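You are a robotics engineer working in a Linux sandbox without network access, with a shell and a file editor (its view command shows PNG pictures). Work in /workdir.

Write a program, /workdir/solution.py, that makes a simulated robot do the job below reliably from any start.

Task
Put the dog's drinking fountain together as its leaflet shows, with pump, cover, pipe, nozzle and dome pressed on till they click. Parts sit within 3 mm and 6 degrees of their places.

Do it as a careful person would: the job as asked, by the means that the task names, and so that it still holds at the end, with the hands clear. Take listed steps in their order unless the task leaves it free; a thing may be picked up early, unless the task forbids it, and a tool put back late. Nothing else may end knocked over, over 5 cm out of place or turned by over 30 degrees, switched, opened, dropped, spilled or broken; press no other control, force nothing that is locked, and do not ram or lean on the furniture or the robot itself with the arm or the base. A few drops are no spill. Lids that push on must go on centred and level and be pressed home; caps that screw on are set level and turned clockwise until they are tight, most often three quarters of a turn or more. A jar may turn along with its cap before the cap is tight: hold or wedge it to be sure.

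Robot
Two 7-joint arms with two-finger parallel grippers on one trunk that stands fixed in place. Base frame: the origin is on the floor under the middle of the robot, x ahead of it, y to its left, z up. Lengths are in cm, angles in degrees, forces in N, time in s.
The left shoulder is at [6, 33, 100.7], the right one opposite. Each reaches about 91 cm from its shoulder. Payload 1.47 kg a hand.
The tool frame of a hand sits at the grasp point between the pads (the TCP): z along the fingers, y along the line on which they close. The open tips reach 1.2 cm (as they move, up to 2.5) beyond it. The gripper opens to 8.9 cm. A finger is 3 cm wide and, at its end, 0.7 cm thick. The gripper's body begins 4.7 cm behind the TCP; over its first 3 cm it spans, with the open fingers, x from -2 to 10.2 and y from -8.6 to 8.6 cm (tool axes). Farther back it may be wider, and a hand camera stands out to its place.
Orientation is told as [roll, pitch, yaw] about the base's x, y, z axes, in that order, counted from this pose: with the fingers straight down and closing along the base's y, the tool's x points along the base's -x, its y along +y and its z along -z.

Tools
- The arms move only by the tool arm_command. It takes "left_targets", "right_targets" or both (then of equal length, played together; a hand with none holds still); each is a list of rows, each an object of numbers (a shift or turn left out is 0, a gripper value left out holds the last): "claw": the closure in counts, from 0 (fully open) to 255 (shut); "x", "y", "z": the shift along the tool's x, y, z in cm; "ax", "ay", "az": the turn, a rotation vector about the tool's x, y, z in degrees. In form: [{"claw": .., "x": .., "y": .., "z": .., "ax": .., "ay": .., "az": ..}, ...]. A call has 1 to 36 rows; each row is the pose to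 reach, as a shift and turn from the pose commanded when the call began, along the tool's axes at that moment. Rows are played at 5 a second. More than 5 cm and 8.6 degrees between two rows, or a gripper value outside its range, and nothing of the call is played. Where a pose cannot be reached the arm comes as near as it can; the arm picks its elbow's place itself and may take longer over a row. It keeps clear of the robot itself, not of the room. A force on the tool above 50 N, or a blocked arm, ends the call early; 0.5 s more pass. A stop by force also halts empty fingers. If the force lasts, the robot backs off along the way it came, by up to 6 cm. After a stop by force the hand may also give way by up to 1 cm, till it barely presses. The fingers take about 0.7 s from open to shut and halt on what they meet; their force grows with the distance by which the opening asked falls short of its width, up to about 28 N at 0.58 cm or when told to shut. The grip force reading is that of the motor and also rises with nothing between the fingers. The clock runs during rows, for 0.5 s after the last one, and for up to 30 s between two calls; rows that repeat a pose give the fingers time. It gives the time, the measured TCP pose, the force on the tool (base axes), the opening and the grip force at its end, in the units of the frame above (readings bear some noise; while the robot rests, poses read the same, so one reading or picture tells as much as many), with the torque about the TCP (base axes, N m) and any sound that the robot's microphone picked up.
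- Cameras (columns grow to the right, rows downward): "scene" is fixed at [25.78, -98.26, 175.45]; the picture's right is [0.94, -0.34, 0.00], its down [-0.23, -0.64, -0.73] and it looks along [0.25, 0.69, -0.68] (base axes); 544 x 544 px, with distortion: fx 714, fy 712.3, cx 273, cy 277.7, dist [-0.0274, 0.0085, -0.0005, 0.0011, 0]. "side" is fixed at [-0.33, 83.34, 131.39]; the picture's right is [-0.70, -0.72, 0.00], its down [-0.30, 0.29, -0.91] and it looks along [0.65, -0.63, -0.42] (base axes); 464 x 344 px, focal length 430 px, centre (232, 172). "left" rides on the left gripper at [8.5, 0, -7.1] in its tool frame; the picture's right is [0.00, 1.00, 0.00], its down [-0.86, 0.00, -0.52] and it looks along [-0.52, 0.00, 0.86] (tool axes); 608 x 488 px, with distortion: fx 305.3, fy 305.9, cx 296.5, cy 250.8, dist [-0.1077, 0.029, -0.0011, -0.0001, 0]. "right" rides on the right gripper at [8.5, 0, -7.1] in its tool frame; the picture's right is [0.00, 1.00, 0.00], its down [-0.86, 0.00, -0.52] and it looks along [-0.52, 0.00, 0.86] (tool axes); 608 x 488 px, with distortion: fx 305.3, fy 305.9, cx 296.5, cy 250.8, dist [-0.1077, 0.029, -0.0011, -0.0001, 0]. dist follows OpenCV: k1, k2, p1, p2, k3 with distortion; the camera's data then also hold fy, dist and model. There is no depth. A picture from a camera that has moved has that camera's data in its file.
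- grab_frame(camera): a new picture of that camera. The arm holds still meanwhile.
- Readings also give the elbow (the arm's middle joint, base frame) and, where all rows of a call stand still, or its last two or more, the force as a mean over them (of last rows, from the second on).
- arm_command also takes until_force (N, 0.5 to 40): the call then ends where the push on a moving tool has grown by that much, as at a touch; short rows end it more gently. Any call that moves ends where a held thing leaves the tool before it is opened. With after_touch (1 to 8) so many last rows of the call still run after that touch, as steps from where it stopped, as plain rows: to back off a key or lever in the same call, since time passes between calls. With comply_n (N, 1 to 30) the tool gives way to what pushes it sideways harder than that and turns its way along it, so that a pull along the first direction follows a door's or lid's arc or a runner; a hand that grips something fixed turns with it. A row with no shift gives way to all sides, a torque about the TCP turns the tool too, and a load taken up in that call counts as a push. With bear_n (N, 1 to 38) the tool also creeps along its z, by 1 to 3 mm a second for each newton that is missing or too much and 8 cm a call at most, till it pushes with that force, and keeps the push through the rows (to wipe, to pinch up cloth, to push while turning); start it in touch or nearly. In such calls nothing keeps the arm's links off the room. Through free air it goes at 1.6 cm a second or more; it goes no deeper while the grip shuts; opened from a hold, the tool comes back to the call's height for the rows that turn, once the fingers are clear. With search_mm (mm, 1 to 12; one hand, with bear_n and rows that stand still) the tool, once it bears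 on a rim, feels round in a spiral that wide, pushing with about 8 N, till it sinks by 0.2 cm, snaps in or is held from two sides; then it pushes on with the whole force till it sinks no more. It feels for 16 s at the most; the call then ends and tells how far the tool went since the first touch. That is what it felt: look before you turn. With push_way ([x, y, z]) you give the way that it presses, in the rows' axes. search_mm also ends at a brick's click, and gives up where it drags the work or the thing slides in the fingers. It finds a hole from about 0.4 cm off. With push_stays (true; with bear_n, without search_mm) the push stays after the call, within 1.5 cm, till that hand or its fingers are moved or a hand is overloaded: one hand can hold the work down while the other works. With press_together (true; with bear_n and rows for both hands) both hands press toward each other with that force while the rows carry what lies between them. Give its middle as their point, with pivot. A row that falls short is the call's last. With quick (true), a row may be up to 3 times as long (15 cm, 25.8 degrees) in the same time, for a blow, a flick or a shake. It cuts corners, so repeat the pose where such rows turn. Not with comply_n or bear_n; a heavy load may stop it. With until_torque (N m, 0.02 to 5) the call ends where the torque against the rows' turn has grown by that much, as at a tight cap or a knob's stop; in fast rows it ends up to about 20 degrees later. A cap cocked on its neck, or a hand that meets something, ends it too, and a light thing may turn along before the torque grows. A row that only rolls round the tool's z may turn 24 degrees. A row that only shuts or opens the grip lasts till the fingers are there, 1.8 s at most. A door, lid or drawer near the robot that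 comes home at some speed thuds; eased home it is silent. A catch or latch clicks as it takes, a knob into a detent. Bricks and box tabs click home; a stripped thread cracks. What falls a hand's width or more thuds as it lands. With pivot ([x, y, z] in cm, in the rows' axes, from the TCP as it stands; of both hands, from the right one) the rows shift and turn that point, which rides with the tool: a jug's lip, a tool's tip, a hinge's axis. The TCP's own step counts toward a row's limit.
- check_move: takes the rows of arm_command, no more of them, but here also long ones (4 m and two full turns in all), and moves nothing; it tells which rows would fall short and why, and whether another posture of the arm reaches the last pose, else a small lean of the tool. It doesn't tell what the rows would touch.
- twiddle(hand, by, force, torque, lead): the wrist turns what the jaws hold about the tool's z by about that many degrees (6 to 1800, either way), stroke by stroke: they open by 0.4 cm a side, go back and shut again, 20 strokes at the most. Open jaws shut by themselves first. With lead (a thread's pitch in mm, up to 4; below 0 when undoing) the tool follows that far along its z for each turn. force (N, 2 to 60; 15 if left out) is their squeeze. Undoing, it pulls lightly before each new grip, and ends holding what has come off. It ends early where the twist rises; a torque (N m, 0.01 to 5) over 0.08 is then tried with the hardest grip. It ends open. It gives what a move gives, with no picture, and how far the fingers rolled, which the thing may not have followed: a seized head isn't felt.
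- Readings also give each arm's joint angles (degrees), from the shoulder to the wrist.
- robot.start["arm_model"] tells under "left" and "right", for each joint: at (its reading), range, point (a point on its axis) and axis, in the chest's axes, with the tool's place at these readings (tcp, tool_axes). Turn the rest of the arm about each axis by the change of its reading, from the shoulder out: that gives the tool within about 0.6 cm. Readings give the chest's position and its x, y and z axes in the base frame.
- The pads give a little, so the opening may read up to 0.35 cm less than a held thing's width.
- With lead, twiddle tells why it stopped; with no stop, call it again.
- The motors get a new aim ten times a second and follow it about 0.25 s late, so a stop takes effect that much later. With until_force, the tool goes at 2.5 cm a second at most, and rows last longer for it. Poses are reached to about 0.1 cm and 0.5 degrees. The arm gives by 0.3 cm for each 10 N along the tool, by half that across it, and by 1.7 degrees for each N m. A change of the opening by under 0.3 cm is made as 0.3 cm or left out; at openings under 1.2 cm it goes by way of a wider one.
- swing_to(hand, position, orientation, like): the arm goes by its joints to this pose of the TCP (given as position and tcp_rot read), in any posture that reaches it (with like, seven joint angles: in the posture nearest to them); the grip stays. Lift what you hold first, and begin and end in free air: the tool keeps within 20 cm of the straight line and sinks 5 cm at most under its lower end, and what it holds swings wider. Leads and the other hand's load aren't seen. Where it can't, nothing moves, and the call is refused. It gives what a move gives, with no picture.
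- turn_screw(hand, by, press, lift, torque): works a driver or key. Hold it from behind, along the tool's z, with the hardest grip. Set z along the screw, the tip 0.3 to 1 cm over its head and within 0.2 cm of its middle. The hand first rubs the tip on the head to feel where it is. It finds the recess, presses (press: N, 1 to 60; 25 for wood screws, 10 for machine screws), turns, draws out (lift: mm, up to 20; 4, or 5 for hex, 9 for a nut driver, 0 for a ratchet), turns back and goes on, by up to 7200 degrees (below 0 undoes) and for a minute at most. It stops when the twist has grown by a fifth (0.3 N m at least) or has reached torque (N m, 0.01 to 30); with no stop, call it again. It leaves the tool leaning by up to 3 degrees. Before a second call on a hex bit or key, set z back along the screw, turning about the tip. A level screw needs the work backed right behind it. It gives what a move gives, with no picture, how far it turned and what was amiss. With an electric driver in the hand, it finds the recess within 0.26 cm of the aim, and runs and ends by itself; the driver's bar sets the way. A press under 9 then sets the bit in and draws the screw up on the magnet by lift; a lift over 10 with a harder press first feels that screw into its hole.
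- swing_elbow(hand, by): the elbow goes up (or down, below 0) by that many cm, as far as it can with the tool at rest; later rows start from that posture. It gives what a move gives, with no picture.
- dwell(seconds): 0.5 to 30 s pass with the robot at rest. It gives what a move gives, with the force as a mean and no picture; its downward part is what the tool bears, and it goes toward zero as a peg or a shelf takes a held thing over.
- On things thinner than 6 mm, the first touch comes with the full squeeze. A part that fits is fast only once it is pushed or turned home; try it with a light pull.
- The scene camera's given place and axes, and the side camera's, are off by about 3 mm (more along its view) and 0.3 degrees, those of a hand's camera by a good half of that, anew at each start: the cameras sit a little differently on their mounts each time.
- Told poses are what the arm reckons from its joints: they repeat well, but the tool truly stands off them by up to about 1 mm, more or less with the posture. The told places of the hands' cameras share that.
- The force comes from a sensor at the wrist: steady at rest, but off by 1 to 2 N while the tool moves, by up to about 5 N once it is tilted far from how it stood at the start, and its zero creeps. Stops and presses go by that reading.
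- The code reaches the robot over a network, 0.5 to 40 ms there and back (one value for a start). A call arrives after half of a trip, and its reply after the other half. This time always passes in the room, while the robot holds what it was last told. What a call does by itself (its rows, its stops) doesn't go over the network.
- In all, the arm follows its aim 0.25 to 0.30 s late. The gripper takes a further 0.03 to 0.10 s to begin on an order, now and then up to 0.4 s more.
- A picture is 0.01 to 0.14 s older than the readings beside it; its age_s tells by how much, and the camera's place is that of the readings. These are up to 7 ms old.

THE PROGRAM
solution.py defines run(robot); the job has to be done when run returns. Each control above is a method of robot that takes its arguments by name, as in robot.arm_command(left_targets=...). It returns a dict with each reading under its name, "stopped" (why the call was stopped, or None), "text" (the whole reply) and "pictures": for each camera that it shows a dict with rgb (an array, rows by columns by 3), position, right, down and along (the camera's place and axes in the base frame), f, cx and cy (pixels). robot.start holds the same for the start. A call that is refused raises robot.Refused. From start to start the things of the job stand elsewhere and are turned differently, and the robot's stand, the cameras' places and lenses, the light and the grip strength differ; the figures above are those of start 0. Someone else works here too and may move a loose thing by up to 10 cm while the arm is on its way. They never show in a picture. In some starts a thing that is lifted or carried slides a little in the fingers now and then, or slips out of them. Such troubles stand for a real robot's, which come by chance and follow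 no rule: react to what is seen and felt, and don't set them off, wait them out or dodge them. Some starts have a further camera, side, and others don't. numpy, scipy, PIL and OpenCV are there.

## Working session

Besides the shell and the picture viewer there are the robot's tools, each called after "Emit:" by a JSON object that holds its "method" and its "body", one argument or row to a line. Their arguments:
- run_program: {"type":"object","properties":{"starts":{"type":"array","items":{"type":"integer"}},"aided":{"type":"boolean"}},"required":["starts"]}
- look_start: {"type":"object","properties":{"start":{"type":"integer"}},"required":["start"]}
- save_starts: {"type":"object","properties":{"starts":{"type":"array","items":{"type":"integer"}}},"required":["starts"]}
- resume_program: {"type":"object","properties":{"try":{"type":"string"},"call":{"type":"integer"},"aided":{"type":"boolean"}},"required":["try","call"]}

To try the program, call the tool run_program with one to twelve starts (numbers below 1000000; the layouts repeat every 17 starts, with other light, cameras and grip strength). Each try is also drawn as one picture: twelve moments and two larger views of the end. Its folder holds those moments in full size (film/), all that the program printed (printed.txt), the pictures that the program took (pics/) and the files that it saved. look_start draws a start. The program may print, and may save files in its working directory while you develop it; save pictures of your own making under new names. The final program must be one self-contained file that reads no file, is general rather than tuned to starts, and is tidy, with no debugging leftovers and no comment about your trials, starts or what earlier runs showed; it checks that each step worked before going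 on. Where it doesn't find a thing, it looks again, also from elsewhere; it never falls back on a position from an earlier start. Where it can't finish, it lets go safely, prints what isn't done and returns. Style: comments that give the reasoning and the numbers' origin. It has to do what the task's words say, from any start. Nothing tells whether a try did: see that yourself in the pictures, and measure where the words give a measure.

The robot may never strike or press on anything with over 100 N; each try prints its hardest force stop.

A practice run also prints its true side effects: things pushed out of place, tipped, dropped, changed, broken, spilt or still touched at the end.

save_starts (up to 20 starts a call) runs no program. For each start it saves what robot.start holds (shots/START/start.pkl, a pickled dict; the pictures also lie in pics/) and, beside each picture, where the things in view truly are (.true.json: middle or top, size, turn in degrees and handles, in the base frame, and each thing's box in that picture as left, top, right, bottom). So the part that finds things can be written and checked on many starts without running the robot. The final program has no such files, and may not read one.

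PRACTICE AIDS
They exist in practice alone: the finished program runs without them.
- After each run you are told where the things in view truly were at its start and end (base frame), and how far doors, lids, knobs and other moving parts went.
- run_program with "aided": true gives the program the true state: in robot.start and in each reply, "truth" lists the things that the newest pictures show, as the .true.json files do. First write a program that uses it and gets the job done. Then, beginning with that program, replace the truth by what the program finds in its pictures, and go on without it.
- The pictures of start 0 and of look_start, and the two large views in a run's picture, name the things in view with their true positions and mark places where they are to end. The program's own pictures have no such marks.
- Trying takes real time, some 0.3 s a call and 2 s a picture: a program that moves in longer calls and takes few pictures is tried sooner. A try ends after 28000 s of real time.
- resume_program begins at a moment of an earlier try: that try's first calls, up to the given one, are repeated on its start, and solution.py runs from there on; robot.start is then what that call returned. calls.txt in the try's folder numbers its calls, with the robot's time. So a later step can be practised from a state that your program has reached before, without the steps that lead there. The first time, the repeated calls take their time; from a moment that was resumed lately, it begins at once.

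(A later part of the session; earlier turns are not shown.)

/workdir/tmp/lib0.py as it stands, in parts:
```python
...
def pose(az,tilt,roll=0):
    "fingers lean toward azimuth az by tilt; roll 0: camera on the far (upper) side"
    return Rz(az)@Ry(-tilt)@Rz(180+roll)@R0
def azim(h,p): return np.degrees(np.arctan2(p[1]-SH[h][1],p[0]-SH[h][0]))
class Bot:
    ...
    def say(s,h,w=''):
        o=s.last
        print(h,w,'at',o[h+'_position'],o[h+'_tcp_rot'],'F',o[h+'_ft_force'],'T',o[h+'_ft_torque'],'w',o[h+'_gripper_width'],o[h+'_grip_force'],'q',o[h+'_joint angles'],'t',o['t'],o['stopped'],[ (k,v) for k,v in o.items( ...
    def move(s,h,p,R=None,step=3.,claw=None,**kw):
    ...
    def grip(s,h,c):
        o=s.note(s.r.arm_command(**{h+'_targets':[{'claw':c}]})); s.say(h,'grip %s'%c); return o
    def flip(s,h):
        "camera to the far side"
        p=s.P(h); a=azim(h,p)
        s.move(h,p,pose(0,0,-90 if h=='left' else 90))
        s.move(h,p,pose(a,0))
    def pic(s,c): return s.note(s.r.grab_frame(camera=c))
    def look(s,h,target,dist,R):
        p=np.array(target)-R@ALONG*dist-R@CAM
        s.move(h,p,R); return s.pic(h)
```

Emit:
{"method": "run_program", "body": {
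  "starts": [0],
  "aided": true
}}

```text
start 0: the program ran to its end; ended at 146 s after 127 calls; force stops 0; side effects: none; picture: runs/004_start0/film.png
truly, at the start (base frame, cm): fountain basin middle [76.1, 12.1, 77.1], turned 78.0 degrees; impeller middle [63.3, 34.9, 75.3], turned -136.0 degrees; foam sleeve middle [72.9, -30.5, 75.7], turned -67.0 degrees; slotted tower middle [53.6, 17.7, 78.0], turned -70.0 degrees; filter holder middle [74.3, 50.6, 75.5], turned 152.0 degrees; charcoal filter middle [60.8, -37.5, 74.9], turned 88.0 degrees; charcoal filter middle [50.6, -34.6, 74.9], turned -17.0 degrees; steel drinking plate middle [75.8, -16.2, 75.2], turned -45.0 degrees; pump middle [50.7, -5.6, 75.6], turned 8.0 degrees; pump cover middle [55.3, -14.5, 75.6], turned -63.0 degrees; riser pipe middle [52.1, 35.9, 79.1], turned -72.0 degrees; nozzle middle [60.8, 5.7, 75.3], turned -100.0 degrees; splash dome middle [73.8, 37.0, 75.0], turned 61.0 degrees; peg stand middle [52.1, 35.9, 75.9], turned -72.0 degrees
truly, at the end (base frame, cm): fountain basin middle [76.1, 12.1, 77.1], turned 78.0 degrees; impeller middle [63.3, 34.9, 75.3], turned -136.0 degrees; foam sleeve middle [72.9, -30.5, 75.7], turned -67.0 degrees; slotted tower middle [53.6, 17.7, 78.0], turned -70.0 degrees; filter holder middle [74.3, 50.6, 75.5], turned 152.0 degrees; charcoal filter middle [60.8, -37.5, 74.9], turned 88.0 degrees; charcoal filter middle [50.6, -34.6, 74.9], turned -17.0 degrees; steel drinking plate middle [75.8, -16.2, 75.2], turned -45.0 degrees; pump middle [50.7, -5.6, 75.6], turned 8.0 degrees; pump cover middle [55.3, -14.5, 75.6], turned -63.0 degrees; riser pipe middle [52.1, 35.9, 79.1], turned -72.0 degrees;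 nozzle middle [60.8, 5.7, 75.3], turned -100.0 degrees; splash dome middle [73.8, 37.0, 75.0], turned 61.0 degrees; fountain leaflet middle [101.0, 3.6, 87.3], turned -92.0 degrees; peg stand middle [52.1, 35.9, 75.9], turned -72.0 degrees
1.8, 34.0, 17.8, -24.4] t 127.4 None []
left -> [70.24 36.79 80.64] at [70.17, 36.85, 80.61] [-0.4, 31.1, -176.8] F [0.6, 0.5, -0.2] T [-0.07, 0.07, 0.01] w 8.88 0.1 q [15.2, 34.5, -15.1, 111.6, 45.4, 5.6, -36.0] t 128.7 None []
left -> [72.59 36.93 81.74] at [72.62, 36.93, 81.76] [0.0, 5.1, -176.5] F [0.0, 0.1, -0.4] T [-0.02, 0.01, 0.02] w 8.88 0.1 q [17.5, 48.3, -29.9, 78.5, 26.8, 55.0, -14.1] t 130.1 None []
left -> [72.59 36.93 81.74] at [72.61, 36.9, 81.74] [0.1, 5.2, -176.6] F [-0.3, 0.2, -0.4] T [-0.03, -0.03, 0.02] w 8.88 0.0 q [17.4, 48.2, -29.8, 78.6, 26.9, 54.8, -14.3] t 130.9 None []
left -> [72.61 36.9  90.  ] at [72.62, 36.82, 89.99] [0.3, 4.9, -176.6] F [0.0, 0.2, 0.5] T [-0.06, 0.01, 0.02] w 8.88 0.1 q [18.3, 43.4, -33.2, 73.3, 25.0, 65.3, -12.8] t 132.1 None []
filter holder
left -> [70.85 49.71 89.99] at [70.94, 49.64, 89.98] [-0.2, 30.8, -166.0] F [1.2, 0.1, 0.3] T [-0.04, 0.18, 0.06] w 8.88 0.0 q [15.2, 30.1, -31.6, 104.9, 36.3, 21.0, -25.5] t 134.4 None []
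left -> [70.85 49.71 81.54] at [70.82, 49.85, 81.61] [0.2, 31.3, -165.3] F [0.6, 0.6, 0.3] T [-0.1, 0.1, 0.02] w 8.88 0.0 q [7.8, 38.1, -21.1, 104.8, 48.0, 11.1, -36.0] t 136.4 None []
left -> [73.13 50.3  82.64] at [73.14, 50.4, 82.59] [-0.1, 4.8, -165.3] F [-0.5, 0.4, -0.2] T [-0.05, -0.06, 0.02] w 8.88 0.0 q [4.6, 54.5, -32.1, 66.7, 29.3, 61.5, -13.4] t 137.8 None []
left -> [73.13 50.3  82.64] at [73.16, 50.2, 82.71] [0.0, 4.9, -165.8] F [-0.3, 0.5, 0.2] T [-0.09, -0.03, 0.01] w 8.88 0.0 q [4.7, 54.2, -32.0, 66.9, 29.2, 61.5, -13.8] t 138.5 None []
left -> [73.16 50.2  90.  ] at [73.08, 50.17, 89.94] [0.0, 5.0, -165.8] F [-0.2, 0.0, -0.4] T [0.0, -0.02, 0.02] w 8.88 0.0 q [4.0, 49.8, -32.9, 62.1, 26.5, 69.7, -11.9] t 139.7 None []
fountain basin
left -> [72.69 13.12 89.94] at [72.78, 13.12, 89.95] [0.0, 31.1, 163.4] F [0.9, 0.6, -0.9] T [-0.11, 0.06, -0.02] w 8.88 0.1 q [37.7, 32.7, -23.4, 98.8, 28.4, 21.4, -19.3] t 142.9 None []
left -> [72.69 13.12 84.84] at [72.64, 13.13, 84.84] [0.1, 31.2, 163.3] F [0.4, 0.5, -0.2] T [-0.09, 0.04, 0.01] w 8.88 0.0 q [34.2, 37.1, -18.2, 99.9, 32.0, 15.1, -23.0] t 143.8 None []
left -> [74.94 12.45 85.94] at [74.87, 12.43, 85.9] [-0.2, 5.0, 163.6] F [0.0, 0.2, -0.1] T [-0.03, 0.02, 0.01] w 8.88 0.0 q [27.6, 57.7, -23.3, 51.5, 20.9, 69.0, -7.7] t 145.2 None []
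left -> [74.94 12.45 85.94] at [75.07, 12.54, 85.94] [-0.1, 4.7, 163.2] F [-0.4, 0.3, 0.1] T [-0.04, -0.05, 0.02] w 8.88 0.0 q [26.9, 58.7, -23.0, 49.4, 20.8, 70.2, -7.9] t 146.0 None []
```

```bash
cd /workdir; grep -E "rest|74\.\]" runs/004_start0/printed.txt | cut -c1-260; ls runs/004_start0/pics/*.png | wc -l; cat > tmp/mont.py <<'E'
import sys,cv2,numpy as np
def mont(ims,cols,out):
    h=max(i.shape[0] for i in ims);w=max(i.shape[1] for i in ims)
    ims=[cv2.copyMakeBorder(i,0,h-i.shape[0],0,w-i.shape[1],cv2.BORDER_CONSTANT) for i in ims]
    while len(ims)%cols: ims.append(ims[0]*0)
    cv2.imwrite(out,np.vstack([np.hstack(ims[i:i+cols]) for i in range(0,len(ims),cols)]))
E
python3 -c "
import sys,glob,cv2; sys.path.insert(0,'tmp')
from mont import mont
fs=sorted(glob.glob('runs/004_start0/pics/*.png'))[4:]
print([f[-14:] for f in fs])
def crop(f,r,s): return cv2.resize(cv2.imread(f)[250-r:250+r,296-r:296+r],(s,s),interpolation=cv2.INTER_CUBIC)
mont([crop(fs[i],75,375) for i in (0,1,2,3,6,7,10,11,14,15,16,17,18,19,12,13)],4,'tmp/a.png')
mont([crop(fs[i],160,500) for i in (4,5,8,9,20,21)]+[crop(fs[i],240,500) for i in (22,23)],3,'tmp/b.png')
"
```

```text
right -> [ 63. -23.  74.] at [63.03, -22.92, 75.2] [0.0, 0.0, -179.7] F [-0.2, -0.2, 0.2] T [0.05, -0.02, 0.01] w 8.88 0.0 q [21.1, 38.4, -12.5, 101.3, 11.6, 41.5, 2.2] t 22.3 stopped in row 17 (right hand): the force on the tool changed by as much as was aske
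right rest at [63.03, -22.91, 75.21] [0.0, 0.0, -179.7] F [0.0, -0.3, 0.2] T [0.05, 0.0, 0.01] w 8.88 0.0 q [21.1, 38.4, -12.5, 101.4, 11.6, 41.5, 2.2] t 23.3 None []
right -> [ 63. -23.  74.] at [62.98, -23.05, 75.78] [0.0, 0.1, 179.8] F [0.2, -0.1, 0.6] T [0.04, -0.01, -0.01] w 7.2 0.1 q [21.0, 37.6, -12.5, 101.6, 11.3, 42.0, 2.8] t 28.8 stopped in row 13 (right hand): the force on the tool changed by as much as was asked
right rest at [62.98, -23.05, 75.79] [0.0, 0.1, 179.8] F [-0.2, -0.1, 0.4] T [0.02, -0.04, 0.0] w 7.2 0.0 q [21.0, 37.6, -12.5, 101.6, 11.3, 42.0, 2.8] t 29.9 None []
right -> [ 63. -23.  74.] at [63.06, -23.01, 76.18] [0.0, 0.1, 179.8] F [0.0, -0.2, 0.7] T [0.03, -0.01, 0.0] w 5.4 0.0 q [20.9, 37.2, -12.4, 101.4, 11.0, 42.5, 3.0] t 35.7 stopped in row 12 (right hand): the force on the tool changed by as much as was asked; 
right rest at [63.06, -23.01, 76.18] [0.0, 0.1, 179.8] F [0.1, -0.3, 0.6] T [0.03, -0.01, 0.0] w 5.4 0.2 q [21.0, 37.2, -12.4, 101.4, 11.0, 42.4, 3.0] t 36.7 None []
right -> [ 63. -23.  74.] at [63.07, -22.98, 76.43] [-0.1, -0.1, -179.6] F [-0.1, -0.1, 0.4] T [0.01, 0.01, -0.01] w 3.69 0.1 q [20.6, 37.0, -12.1, 101.2, 10.9, 43.0, 2.5] t 42.2 stopped in row 11 (right hand): the force on the tool changed by as much as was a
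right rest at [63.07, -22.99, 76.43] [-0.2, -0.1, -179.6] F [-0.2, 0.0, 0.2] T [0.01, -0.03, 0.0] w 3.69 0.0 q [20.6, 37.0, -12.1, 101.2, 10.9, 42.9, 2.5] t 43.2 None []
right -> [ 63. -23.  74.] at [63.07, -23.01, 76.5] [-0.1, -0.1, 179.9] F [-0.2, -0.1, 0.5] T [0.01, -0.02, 0.0] w 1.89 0.2 q [20.5, 36.9, -12.1, 101.3, 10.8, 43.0, 3.0] t 48.5 stopped in row 10 (right hand): the force on the tool changed by as much as was aske
right rest at [63.06, -23.01, 76.5] [-0.2, 0.0, 179.9] F [-0.2, 0.0, 0.1] T [0.01, -0.03, 0.0] w 1.89 0.2 q [20.5, 36.9, -12.1, 101.3, 10.8, 43.0, 3.0] t 49.5 None []
right -> [ 63. -23.  74.] at [62.97, -23.06, 76.47] [0.2, 0.0, 179.8] F [0.1, -0.4, 0.3] T [0.07, 0.0, 0.0] w 0.81 0.0 q [20.7, 36.8, -12.1, 101.5, 10.4, 42.9, 3.4] t 54.4 stopped in row 10 (right hand): the force on the tool changed by as much as was asked; t
right rest at [62.96, -23.06, 76.47] [0.2, 0.0, 179.8] F [0.0, -0.2, 0.2] T [0.04, -0.01, 0.01] w 0.81 0.0 q [20.7, 36.8, -12.1, 101.5, 10.4, 42.8, 3.4] t 55.4 None []
right -> [ 63. -23.  74.] at [62.99, -22.96, 76.4] [-0.2, 0.1, -179.7] F [0.1, -0.2, 0.4] T [0.04, 0.0, 0.01] w 0.0 22.2 q [20.2, 36.8, -11.6, 101.6, 10.6, 42.5, 2.8] t 60.8 stopped in row 10 (right hand): the force on the tool changed by as much as was asked;
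right rest at [62.99, -22.97, 76.4] [-0.2, 0.1, -179.7] F [0.0, 0.0, 0.4] T [0.01, -0.01, 0.0] w 0.0 22.2 q [20.2, 36.7, -11.6, 101.7, 10.6, 42.5, 2.7] t 61.8 None []
28
['/056_right.png', '/059_right.png', '/064_right.png', '/067_right.png', '/072_right.png', '/075_right.png', '/080_right.png', '/083_right.png', '/088_right.png', '/091_right.png', 's/098_left.png', 's/101_left.png', 's/106_left.png', 's/109_left.png', 's/113_left.png', 's/117_left.png', 's/121_left.png', 's/125_left.png', 's/129_left.png', 's/132_left.png', 's/137_left.png', 's/140_left.png', 's/145_left.png', 's/148_left.png']
```

View /workdir/tmp/a.png

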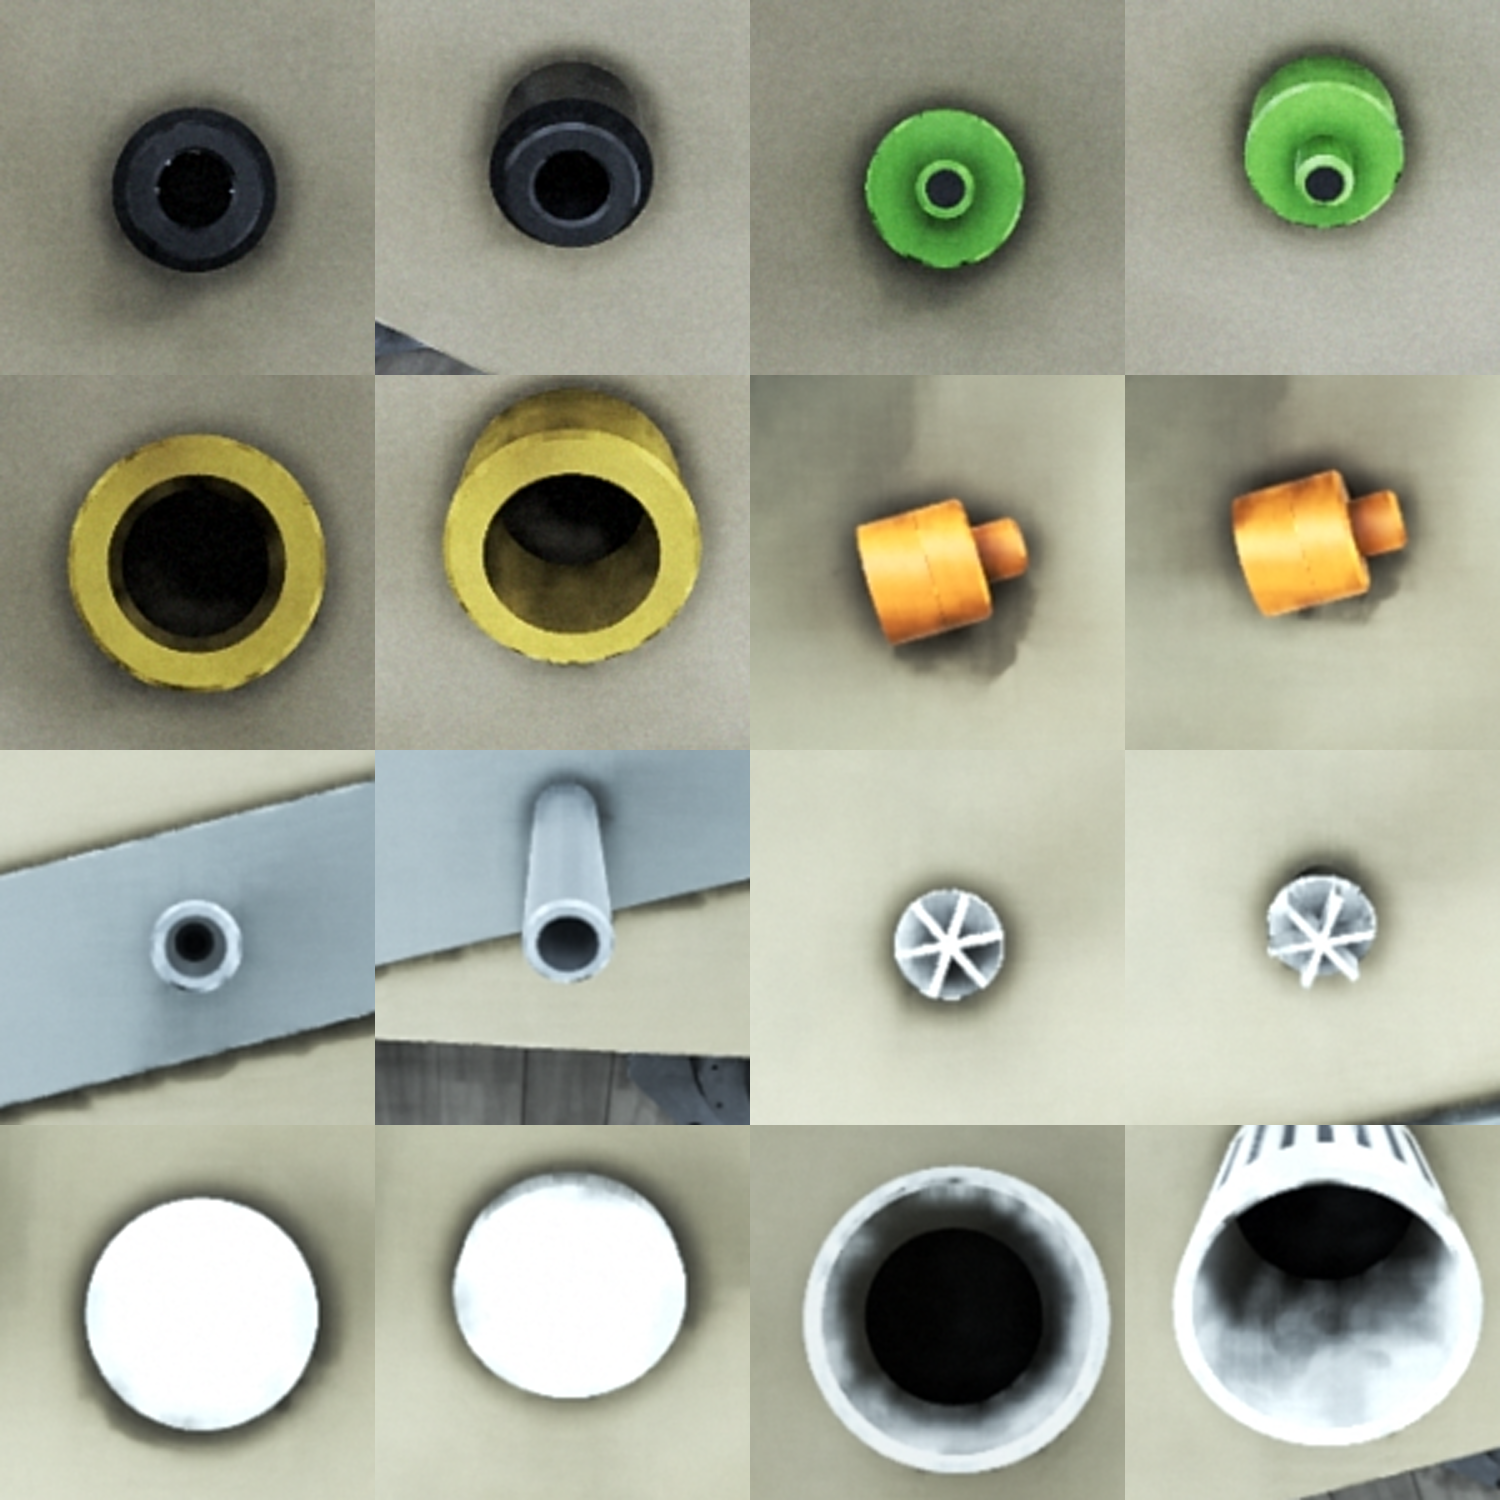

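View /workdir/tmp/b.png

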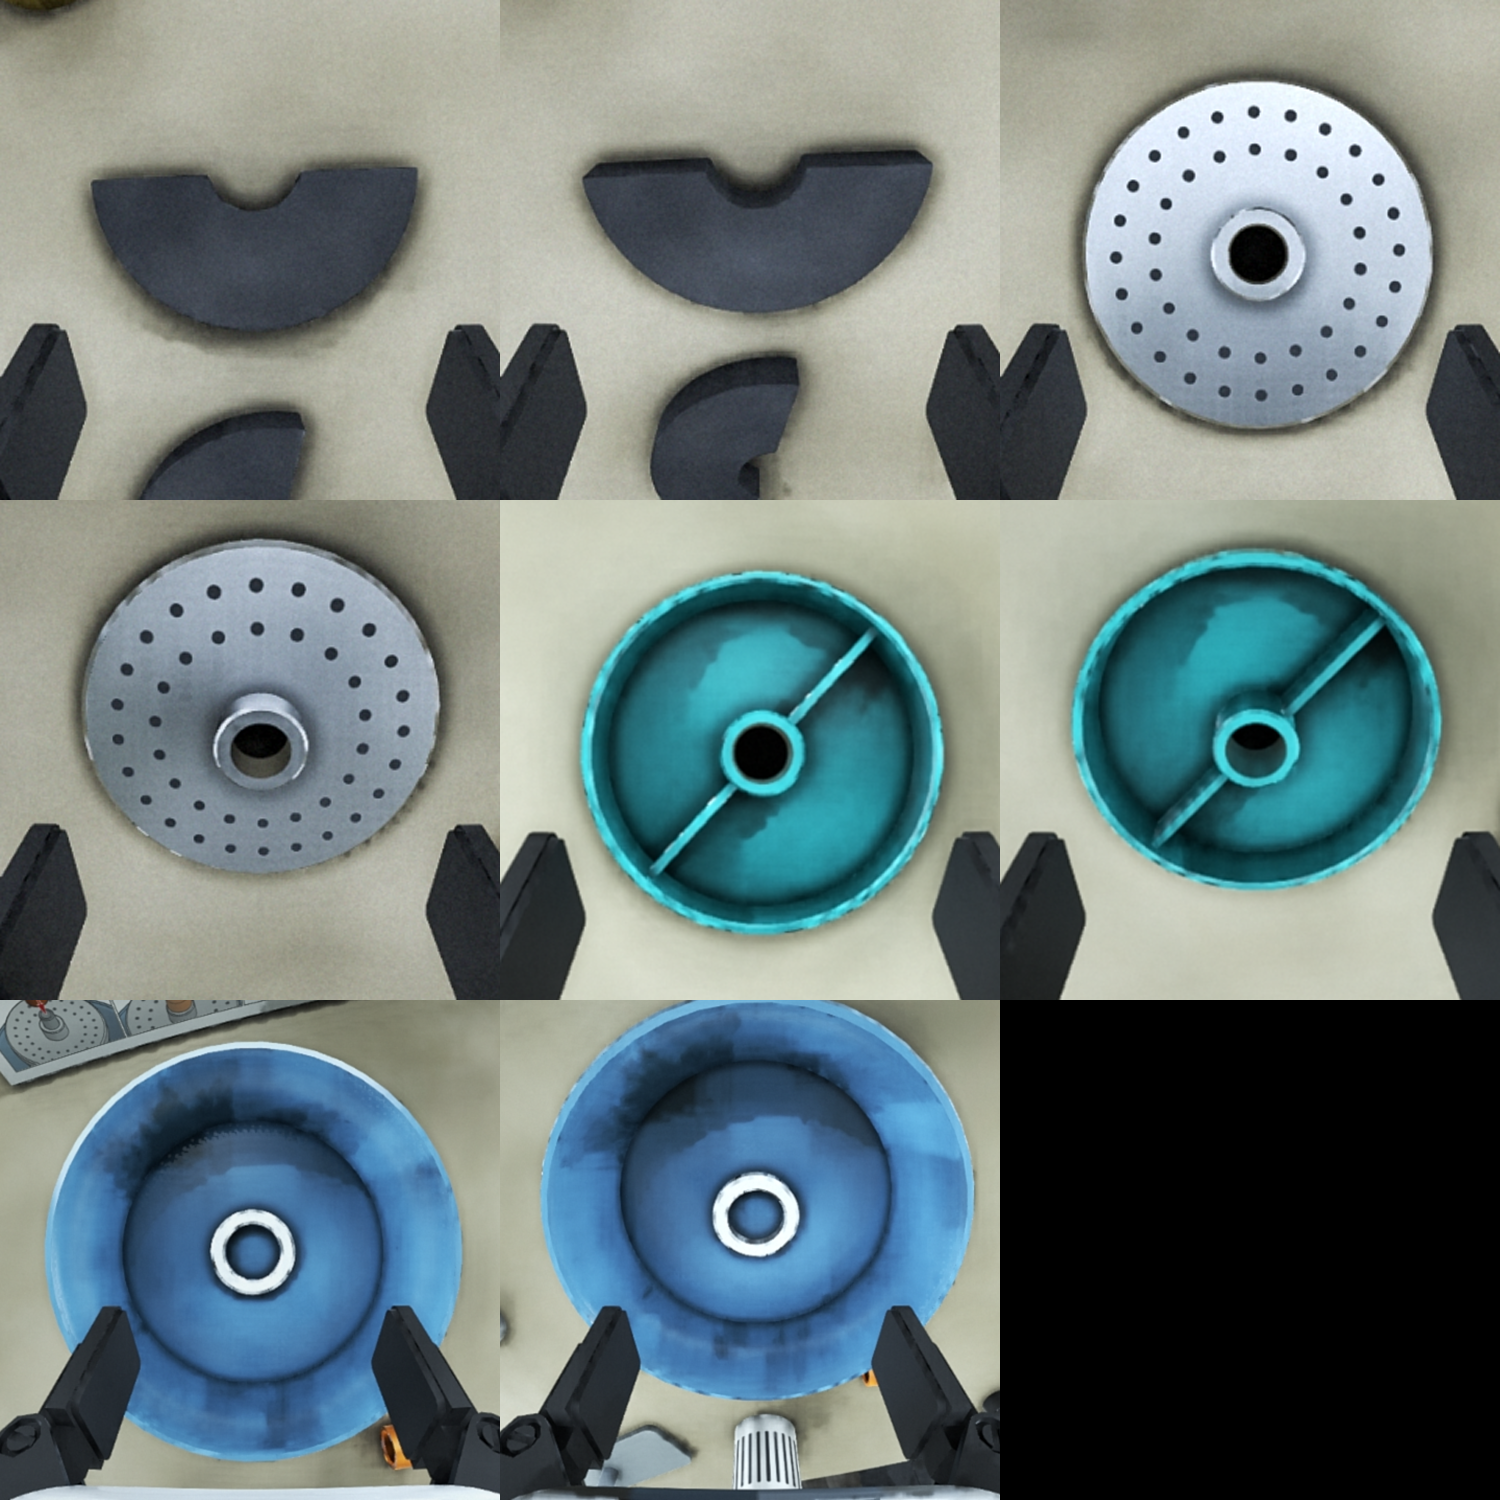

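```bash
cd /workdir; cat >> tmp/lib0.py <<'E'
def claw(w): return float(np.clip((8.93-w)/.0352,0,255))
def tip(w): return float(np.interp(w,[0,.8,1.9,3.7,5.4,7.2,8.9],[2.4,2.47,2.5,2.43,2.18,1.79,1.2]))
E
cat tmp/lib0.py > solution.py; cat >> solution.py <<'E'
def run(robot):
    b=Bot(robot)
    for h in ('left','right'):
        b.move(h,[45,30 if h=='left' else -30,105])
        b.flip(h)
    T=dict(b.truth)
    for n,h,w,z in (('pump','right',3.4,75.2),('pump cover','right',3.4,74.8),('foam sleeve','right',5.2,75.5),('steel drinking plate','right',3,74.9),
                    ('slotted tower','left',6,79.5),('riser pipe','left',1.8,81),('impeller','left',2.2,75),('splash dome','left',4.8,74.3),('filter holder','left',2.6,75)):
        g='left' if h=='right' else 'right'; sg=1 if h=='right' else -1
        t=T[n]; c=np.array(t['centre']); c[2]=z+tip(w); a=azim(h,c)
        print(n)
        R=pose(a,0)
        b.move(g,[48,30*sg,108],pose(0,0))
        b.move(h,[c[0],c[1],92],R,claw=claw(w+1.5))
        b.move(h,c+[0,0,1]); b.move(h,c,step=.5)
        b.grip(h,255); b.pic(h)
        b.move(h,[c[0],c[1],92])
        Rs=pose(80*sg,90); p=np.array([50,0,98.])
        b.move(h,[50,-12*sg,98],pose(40*sg,45))
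        b.move(h,p,Rs); b.pic(h)
        tg=p+Rs[:,2]*(2.2+(z-74)/2-.5)
        b.look(g,tg,17,pose(-80*sg,31))
        b.look(g,p+Rs[:,2]*(2.4+z-74),17,pose(-80*sg,95))
        b.move(g,[48,30*sg,108],pose(0,0))
        b.move(h,[50,-12*sg,98],pose(40*sg,45))
        b.move(h,[c[0],c[1],92],R)
        b.move(h,c+[0,0,1]);b.move(h,c,step=.5,until_force=5)
        b.grip(h,claw(w+1.5))
        b.move(h,[c[0],c[1],92])
        b.move(h,[48,-30*sg,108],pose(0,0),claw=0)
E
```

```text
(no output)
```

Emit:
{"method": "run_program", "body": {
  "starts": [0],
  "aided": true
}}

```text
start 0: the program ran to its end; ended at 344 s after 204 calls; force stops 0; side effects: none; picture: runs/005_start0/film.png
truly, at the start (base frame, cm): fountain basin middle [76.1, 12.1, 77.1], turned 78.0 degrees; impeller middle [63.3, 34.9, 75.3], turned -136.0 degrees; foam sleeve middle [72.9, -30.5, 75.7], turned -67.0 degrees; slotted tower middle [53.6, 17.7, 78.0], turned -70.0 degrees; filter holder middle [74.3, 50.6, 75.5], turned 152.0 degrees; charcoal filter middle [60.8, -37.5, 74.9], turned 88.0 degrees; charcoal filter middle [50.6, -34.6, 74.9], turned -17.0 degrees; steel drinking plate middle [75.8, -16.2, 75.2], turned -45.0 degrees; pump middle [50.7, -5.6, 75.6], turned 8.0 degrees; pump cover middle [55.3, -14.5, 75.6], turned -63.0 degrees; riser pipe middle [52.1, 35.9, 79.1], turned -72.0 degrees; nozzle middle [60.8, 5.7, 75.3], turned -100.0 degrees; splash dome middle [73.8, 37.0, 75.0], turned 61.0 degrees; peg stand middle [52.1, 35.9, 75.9], turned -72.0 degrees
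truly, at the end (base frame, cm): fountain basin middle [76.1, 12.1, 77.1], turned 78.0 degrees; impeller middle [63.3, 34.9, 75.3], turned -136.0 degrees; foam sleeve middle [72.5, -30.6, 75.7], turned -73.0 degrees; slotted tower middle [53.5, 17.7, 78.0], turned -70.0 degrees; filter holder middle [74.1, 51.2, 75.5], turned 158.0 degrees; charcoal filter middle [60.8, -37.5, 74.9], turned 88.0 degrees; charcoal filter middle [50.6, -34.6, 74.9], turned -17.0 degrees; steel drinking plate middle [75.7, -16.2, 75.2], turned -43.0 degrees; pump middle [58.7, -8.1, 75.6], turned 7.0 degrees; pump cover middle [55.3, -14.5, 75.6], turned -63.0 degrees; riser pipe middle [51.8, 36.0, 79.1], turned -72.0 degrees; nozzle middle [60.8, 5.7, 75.3], turned -100.0 degrees; splash dome middle [73.9, 37.0, 75.0], turned 58.0 degrees; peg stand middle [51.9, 35.9, 75.9], turned -72.0 degrees
 [-22.7, 64.7, 18.0, 50.1, -17.7, 67.4, 6.6] t 312.5 None []
left -> [74.3 50.6 92. ] at [74.24, 50.61, 91.85] [0.0, -0.1, -165.6] F [-0.3, 0.2, -1.0] T [-0.03, -0.03, 0.01] w 2.67 28.3 q [-18.3, 65.3, 17.4, 24.5, -15.8, 91.3, 3.2] t 314.4 None []
left -> [50. 12. 98.] at [49.89, 12.04, 97.92] [-0.1, 44.8, 139.8] F [0.5, 0.8, -1.1] T [-0.15, 0.04, -0.06] w 2.67 27.8 q [-18.9, -21.0, 44.5, 144.2, 79.1, 22.2, -79.4] t 318.4 None []
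left -> [50.  0. 98.] at [50.07, 0.06, 98.11] [-109.4, 89.6, -9.4] F [1.6, -0.9, -1.8] T [-0.25, -0.06, -0.16] w 2.67 27.9 q [-16.8, 14.2, 32.9, 133.0, 107.4, 70.1, -150.2] t 320.5 None []
right -> [ 49.77  -5.67 104.54] at [49.71, -5.61, 104.57] [-0.4, 31.0, -100.2] F [-0.2, 0.0, 0.4] T [-0.04, -0.05, -0.04] w 8.88 0.1 q [-39.2, -10.7, 57.5, 116.7, 42.6, 60.2, -79.9] t 323.5 None []
right -> [ 49.3  -10.67  97.67] at [49.4, -10.73, 97.67] [178.2, 84.9, 78.1] F [-0.3, 0.8, 0.7] T [-0.04, -0.01, -0.1] w 8.88 0.1 q [-39.6, 16.5, 38.1, 137.1, 94.0, 82.0, -151.6] t 326.0 None []
right -> [ 48. -30. 108.] at [47.99, -30.0, 108.03] [0.0, 0.0, -180.0] F [0.0, 0.0, 0.3] T [0.0, -0.02, -0.01] w 8.88 0.0 q [-74.4, -30.3, 60.6, 108.9, 26.2, 87.5, -18.9] t 329.6 None []
left -> [50. 12. 98.] at [49.98, 11.92, 97.94] [0.2, 44.7, 140.1] F [0.5, 0.1, -1.4] T [-0.11, 0.01, -0.02] w 2.67 28.1 q [-16.8, -20.1, 42.8, 144.0, 77.9, 21.2, -78.4] t 331.7 None []
left -> [74.3 50.6 92. ] at [74.27, 50.57, 91.78] [0.4, 0.0, -165.6] F [-0.4, 0.3, -0.7] T [-0.05, -0.05, 0.01] w 2.67 27.7 q [-18.3, 65.5, 17.6, 24.3, -15.6, 91.2, 3.2] t 335.8 None []
left -> [74.3  50.6  78.47] at [74.42, 50.68, 78.69] [0.4, 0.1, -165.6] F [-0.1, 0.0, 0.1] T [0.0, 0.0, 0.01] w 2.67 27.6 q [-22.9, 64.0, 18.2, 49.7, -17.1, 68.3, 6.2] t 337.4 None []
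left -> [74.3  50.6  77.47] at [74.29, 50.56, 77.62] [0.3, 0.1, -165.6] F [-0.3, -0.4, 3.1] T [0.0, 0.03, 0.02] w 2.67 28.1 q [-23.0, 64.3, 18.0, 51.0, -17.2, 66.7, 6.4] t 338.6 None []
left grip 137.2159090909091 at [74.24, 50.61, 77.51] [0.2, 0.2, -165.6] F [-0.2, -0.6, 2.8] T [0.04, 0.01, 0.02] w 4.08 0.1 q [-23.0, 64.0, 17.9, 51.6, -17.3, 66.3, 6.5] t 339.5 None []
left -> [74.3 50.6 92. ] at [74.28, 50.67, 91.79] [0.4, 0.1, -165.6] F [-0.5, 0.2, -0.7] T [-0.03, -0.06, 0.01] w 4.08 0.0 q [-18.9, 63.5, 17.0, 28.0, -14.8, 89.4, 3.3] t 341.1 None []
left -> [ 48.  30. 108.] at [48.03, 29.88, 107.95] [-0.1, 0.1, -179.7] F [0.0, 1.0, -0.5] T [-0.12, 0.01, 0.0] w 8.88 0.0 q [-30.4, -13.2, 30.5, 110.2, 6.7, 81.2, -1.3] t 344.3 None []
```

```bash
cd /workdir; grep -E "^[a-z]+ ?[a-z]* ?[a-z]*$|grip 255|stopped" runs/005_start0/printed.txt | cut -c1-200; python3 -c "
import sys,glob,cv2; sys.path.insert(0,'tmp')
from mont import mont
fs=sorted(glob.glob('runs/005_start0/pics/*.png'))[4:]
print(len(fs),[f[-14:] for f in fs[:8]])
def crop(f,r,s): return cv2.resize(cv2.imread(f)[250-r:250+r,296-r:296+r],(s,s),interpolation=cv2.INTER_CUBIC)
mont([crop(fs[4*k+j],r,375) for k,r in ((1,60),(2,75),(3,140),(4,120),(5,110),(6,50),(7,70),(8,140)) for j in (2,3)],4,'tmp/a.png')
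mont([cv2.resize(cv2.imread(fs[4*k])[128:,56:536],None,fx=1,fy=1) for k in range(9)],3,'tmp/b.png')
"
```

```text
pump
right grip 255 at [50.68, -5.63, 77.65] [-0.1, -0.1, -148.6] F [-0.1, -0.1, 0.1] T [0.01, -0.01, -0.01] w 0.0 23.0 q [35.2, 26.4, -3.9, 115.8, 3.0, 38.0, -2.1] t 21.6 None []
pump cover
right grip 255 at [55.28, -14.5, 77.23] [0.1, -0.1, -159.2] F [-0.1, -0.3, 0.3] T [0.06, -0.02, -0.01] w 3.36 28.3 q [23.2, 27.3, -2.7, 115.2, 1.8, 37.7, -1.3] t 57.9 None []
right -> [ 55.3  -14.5   77.24] at [55.3, -14.52, 77.24] [0.1, 0.2, -159.2] F [-0.1, -0.2, 0.4] T [0.03, -0.05, 0.01] w 3.36 27.3 q [79.3, 57.2, -69.0, 110.7, 63.0, 61.5, -39.0] t 82.0 stopped in row 
foam sleeve
right grip 255 at [72.9, -30.48, 77.87] [-0.3, 0.1, -178.0] F [-0.2, -0.3, 2.8] T [0.07, -0.03, 0.0] w 3.0 23.8 q [34.2, 69.0, -59.7, 67.3, 57.9, 72.8, -24.4] t 94.5 None []
steel drinking plate
right grip 255 at [75.82, -16.27, 77.57] [0.0, 0.1, -167.2] F [-1.4, -0.8, 5.6] T [0.06, 0.05, -0.01] w 3.0 27.3 q [28.0, 76.2, -47.1, 37.2, 46.8, 77.8, -11.8] t 133.8 None []
slotted tower
left grip 255 at [53.61, 17.82, 81.56] [-0.3, -0.1, 162.0] F [0.0, 0.0, -0.1] T [-0.02, -0.01, 0.01] w 5.97 27.4 q [-16.9, 22.1, 36.1, 120.3, -19.4, 43.3, 13.5] t 172.2 None []
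riser pipe
left grip 255 at [52.12, 35.89, 83.55] [0.3, -0.1, -176.4] F [-0.3, 0.1, 0.5] T [-0.06, -0.07, 0.01] w 1.71 27.3 q [-31.6, 11.0, 28.3, 128.6, -7.4, 42.0, 5.3] t 204.3 None []
impeller
left grip 255 at [63.28, 34.83, 77.53] [0.1, -0.1, -178.5] F [-0.5, -0.2, 0.5] T [0.0, -0.08, 0.01] w 2.16 27.8 q [-21.5, 36.4, 22.2, 102.5, -18.4, 44.8, 11.5] t 237.9 None []
splash dome
left grip 255 at [73.7, 36.99, 76.51] [0.1, -0.1, -177.0] F [-0.1, -0.1, 0.4] T [0.01, 0.0, 0.01] w 4.8 27.8 q [-16.1, 57.8, 21.2, 66.0, -20.6, 59.8, 9.3] t 273.3 None []
filter holder
left grip 255 at [74.35, 50.58, 77.64] [0.0, -0.1, -165.6] F [-0.1, 0.2, 2.1] T [-0.07, -0.04, 0.03] w 2.67 27.7 q [-22.7, 64.7, 18.0, 50.1, -17.7, 67.4, 6.6] t 312.5 None []
36 ['/015_right.png', '/020_right.png', 's/023_left.png', 's/025_left.png', '/043_right.png', '/048_right.png', 's/051_left.png', 's/053_left.png']
```

View /workdir/tmp/a.png

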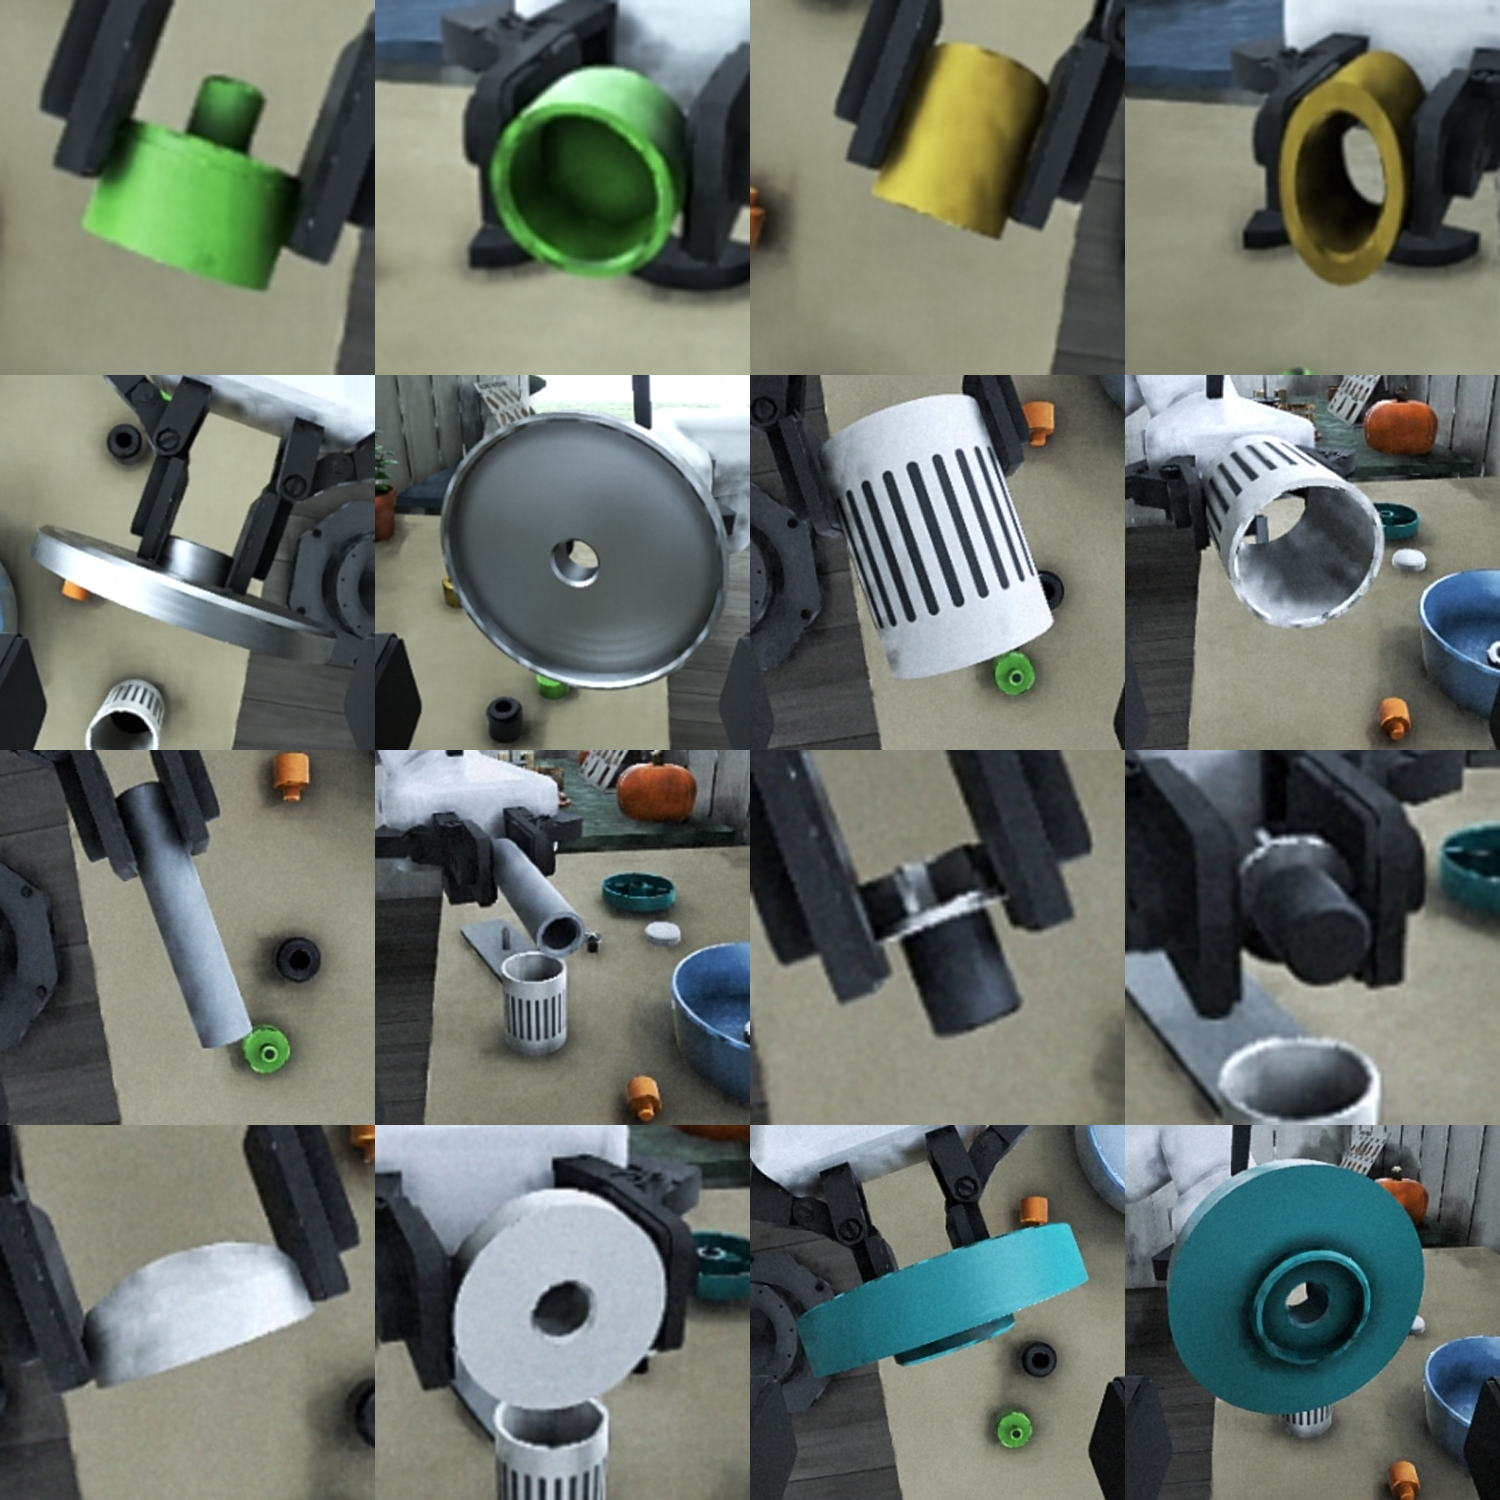

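View /workdir/tmp/b.png

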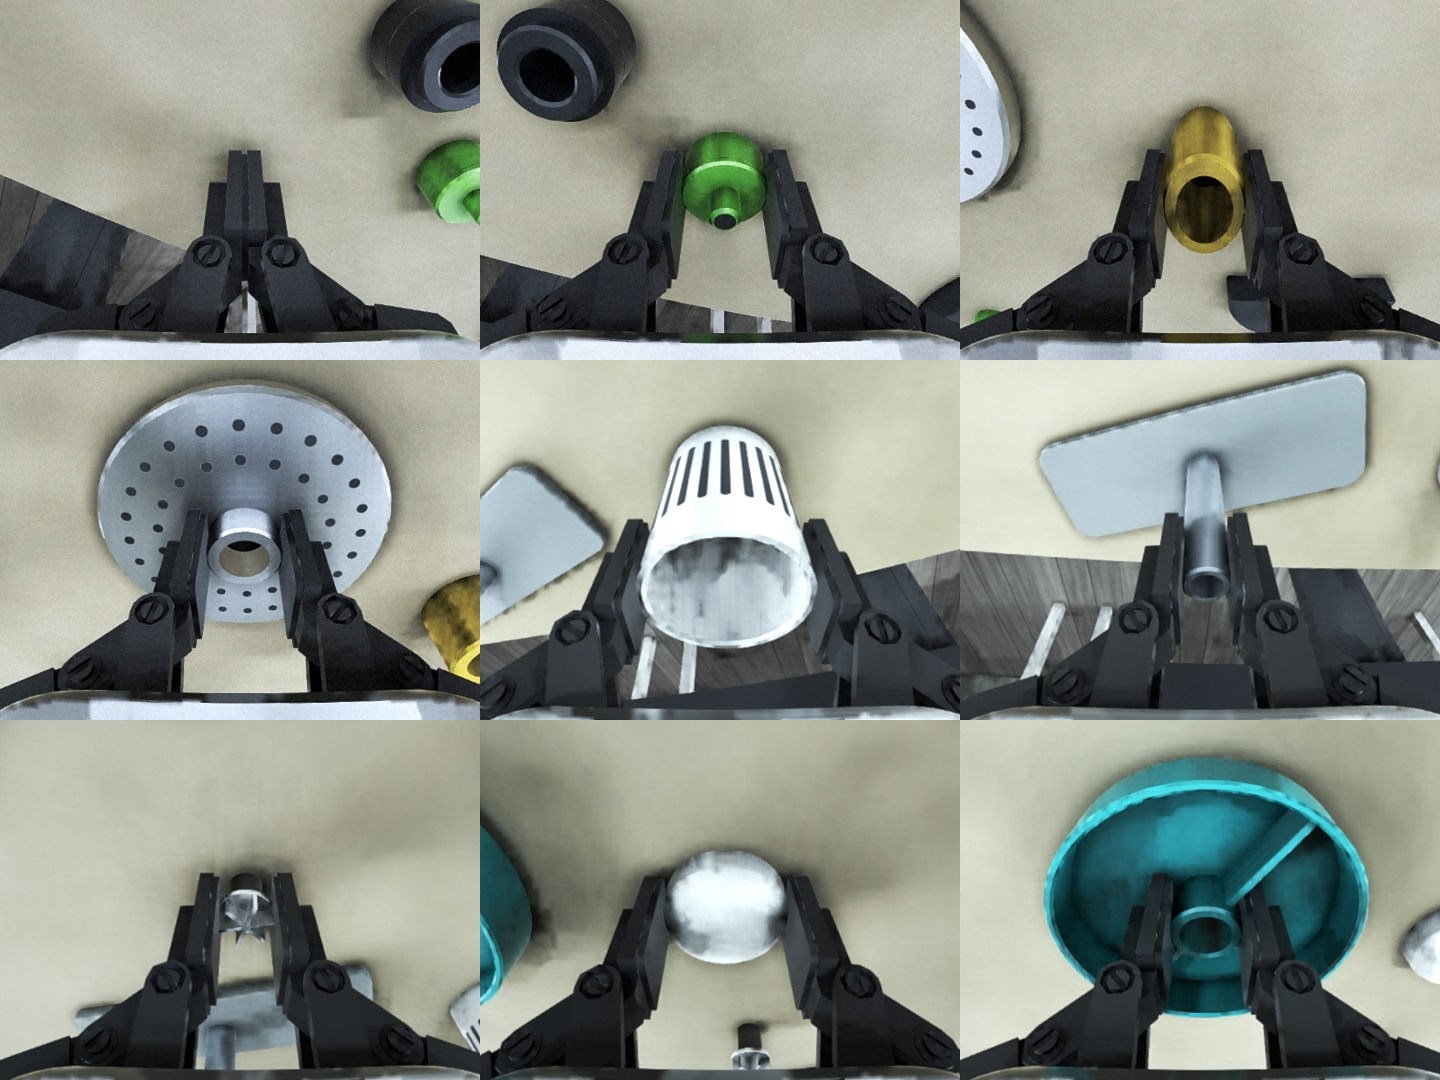

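```bash
cd /workdir; cat tmp/lib0.py > solution.py; cat >> solution.py <<'E'
def run(robot):
    b=Bot(robot)
    for h in ('left','right'):
        b.move(h,[45,30 if h=='left' else -30,105])
        b.flip(h)
    h,g='right','left'
    p=np.array([58,0,92.])
    b.move(g,[48,30,112],pose(0,0))
    b.move(h,[50,-12,98],pose(40,45))
    for roll,ws in ((0,(3.4,8.9)),(-90,(3.4,)),):
        Rs=pose(0+60,90,roll)
        b.move(h,p,Rs)
        for w in ws:
            b.grip(h,claw(w))
            b.look(g,p-Rs[:,2]*3,30,pose(-90,31))
            b.say(h,'HELD')
    b.look(g,p,16,pose(-90,31)); b.say(h,'HELD')
E
```

```text
(no output)
```

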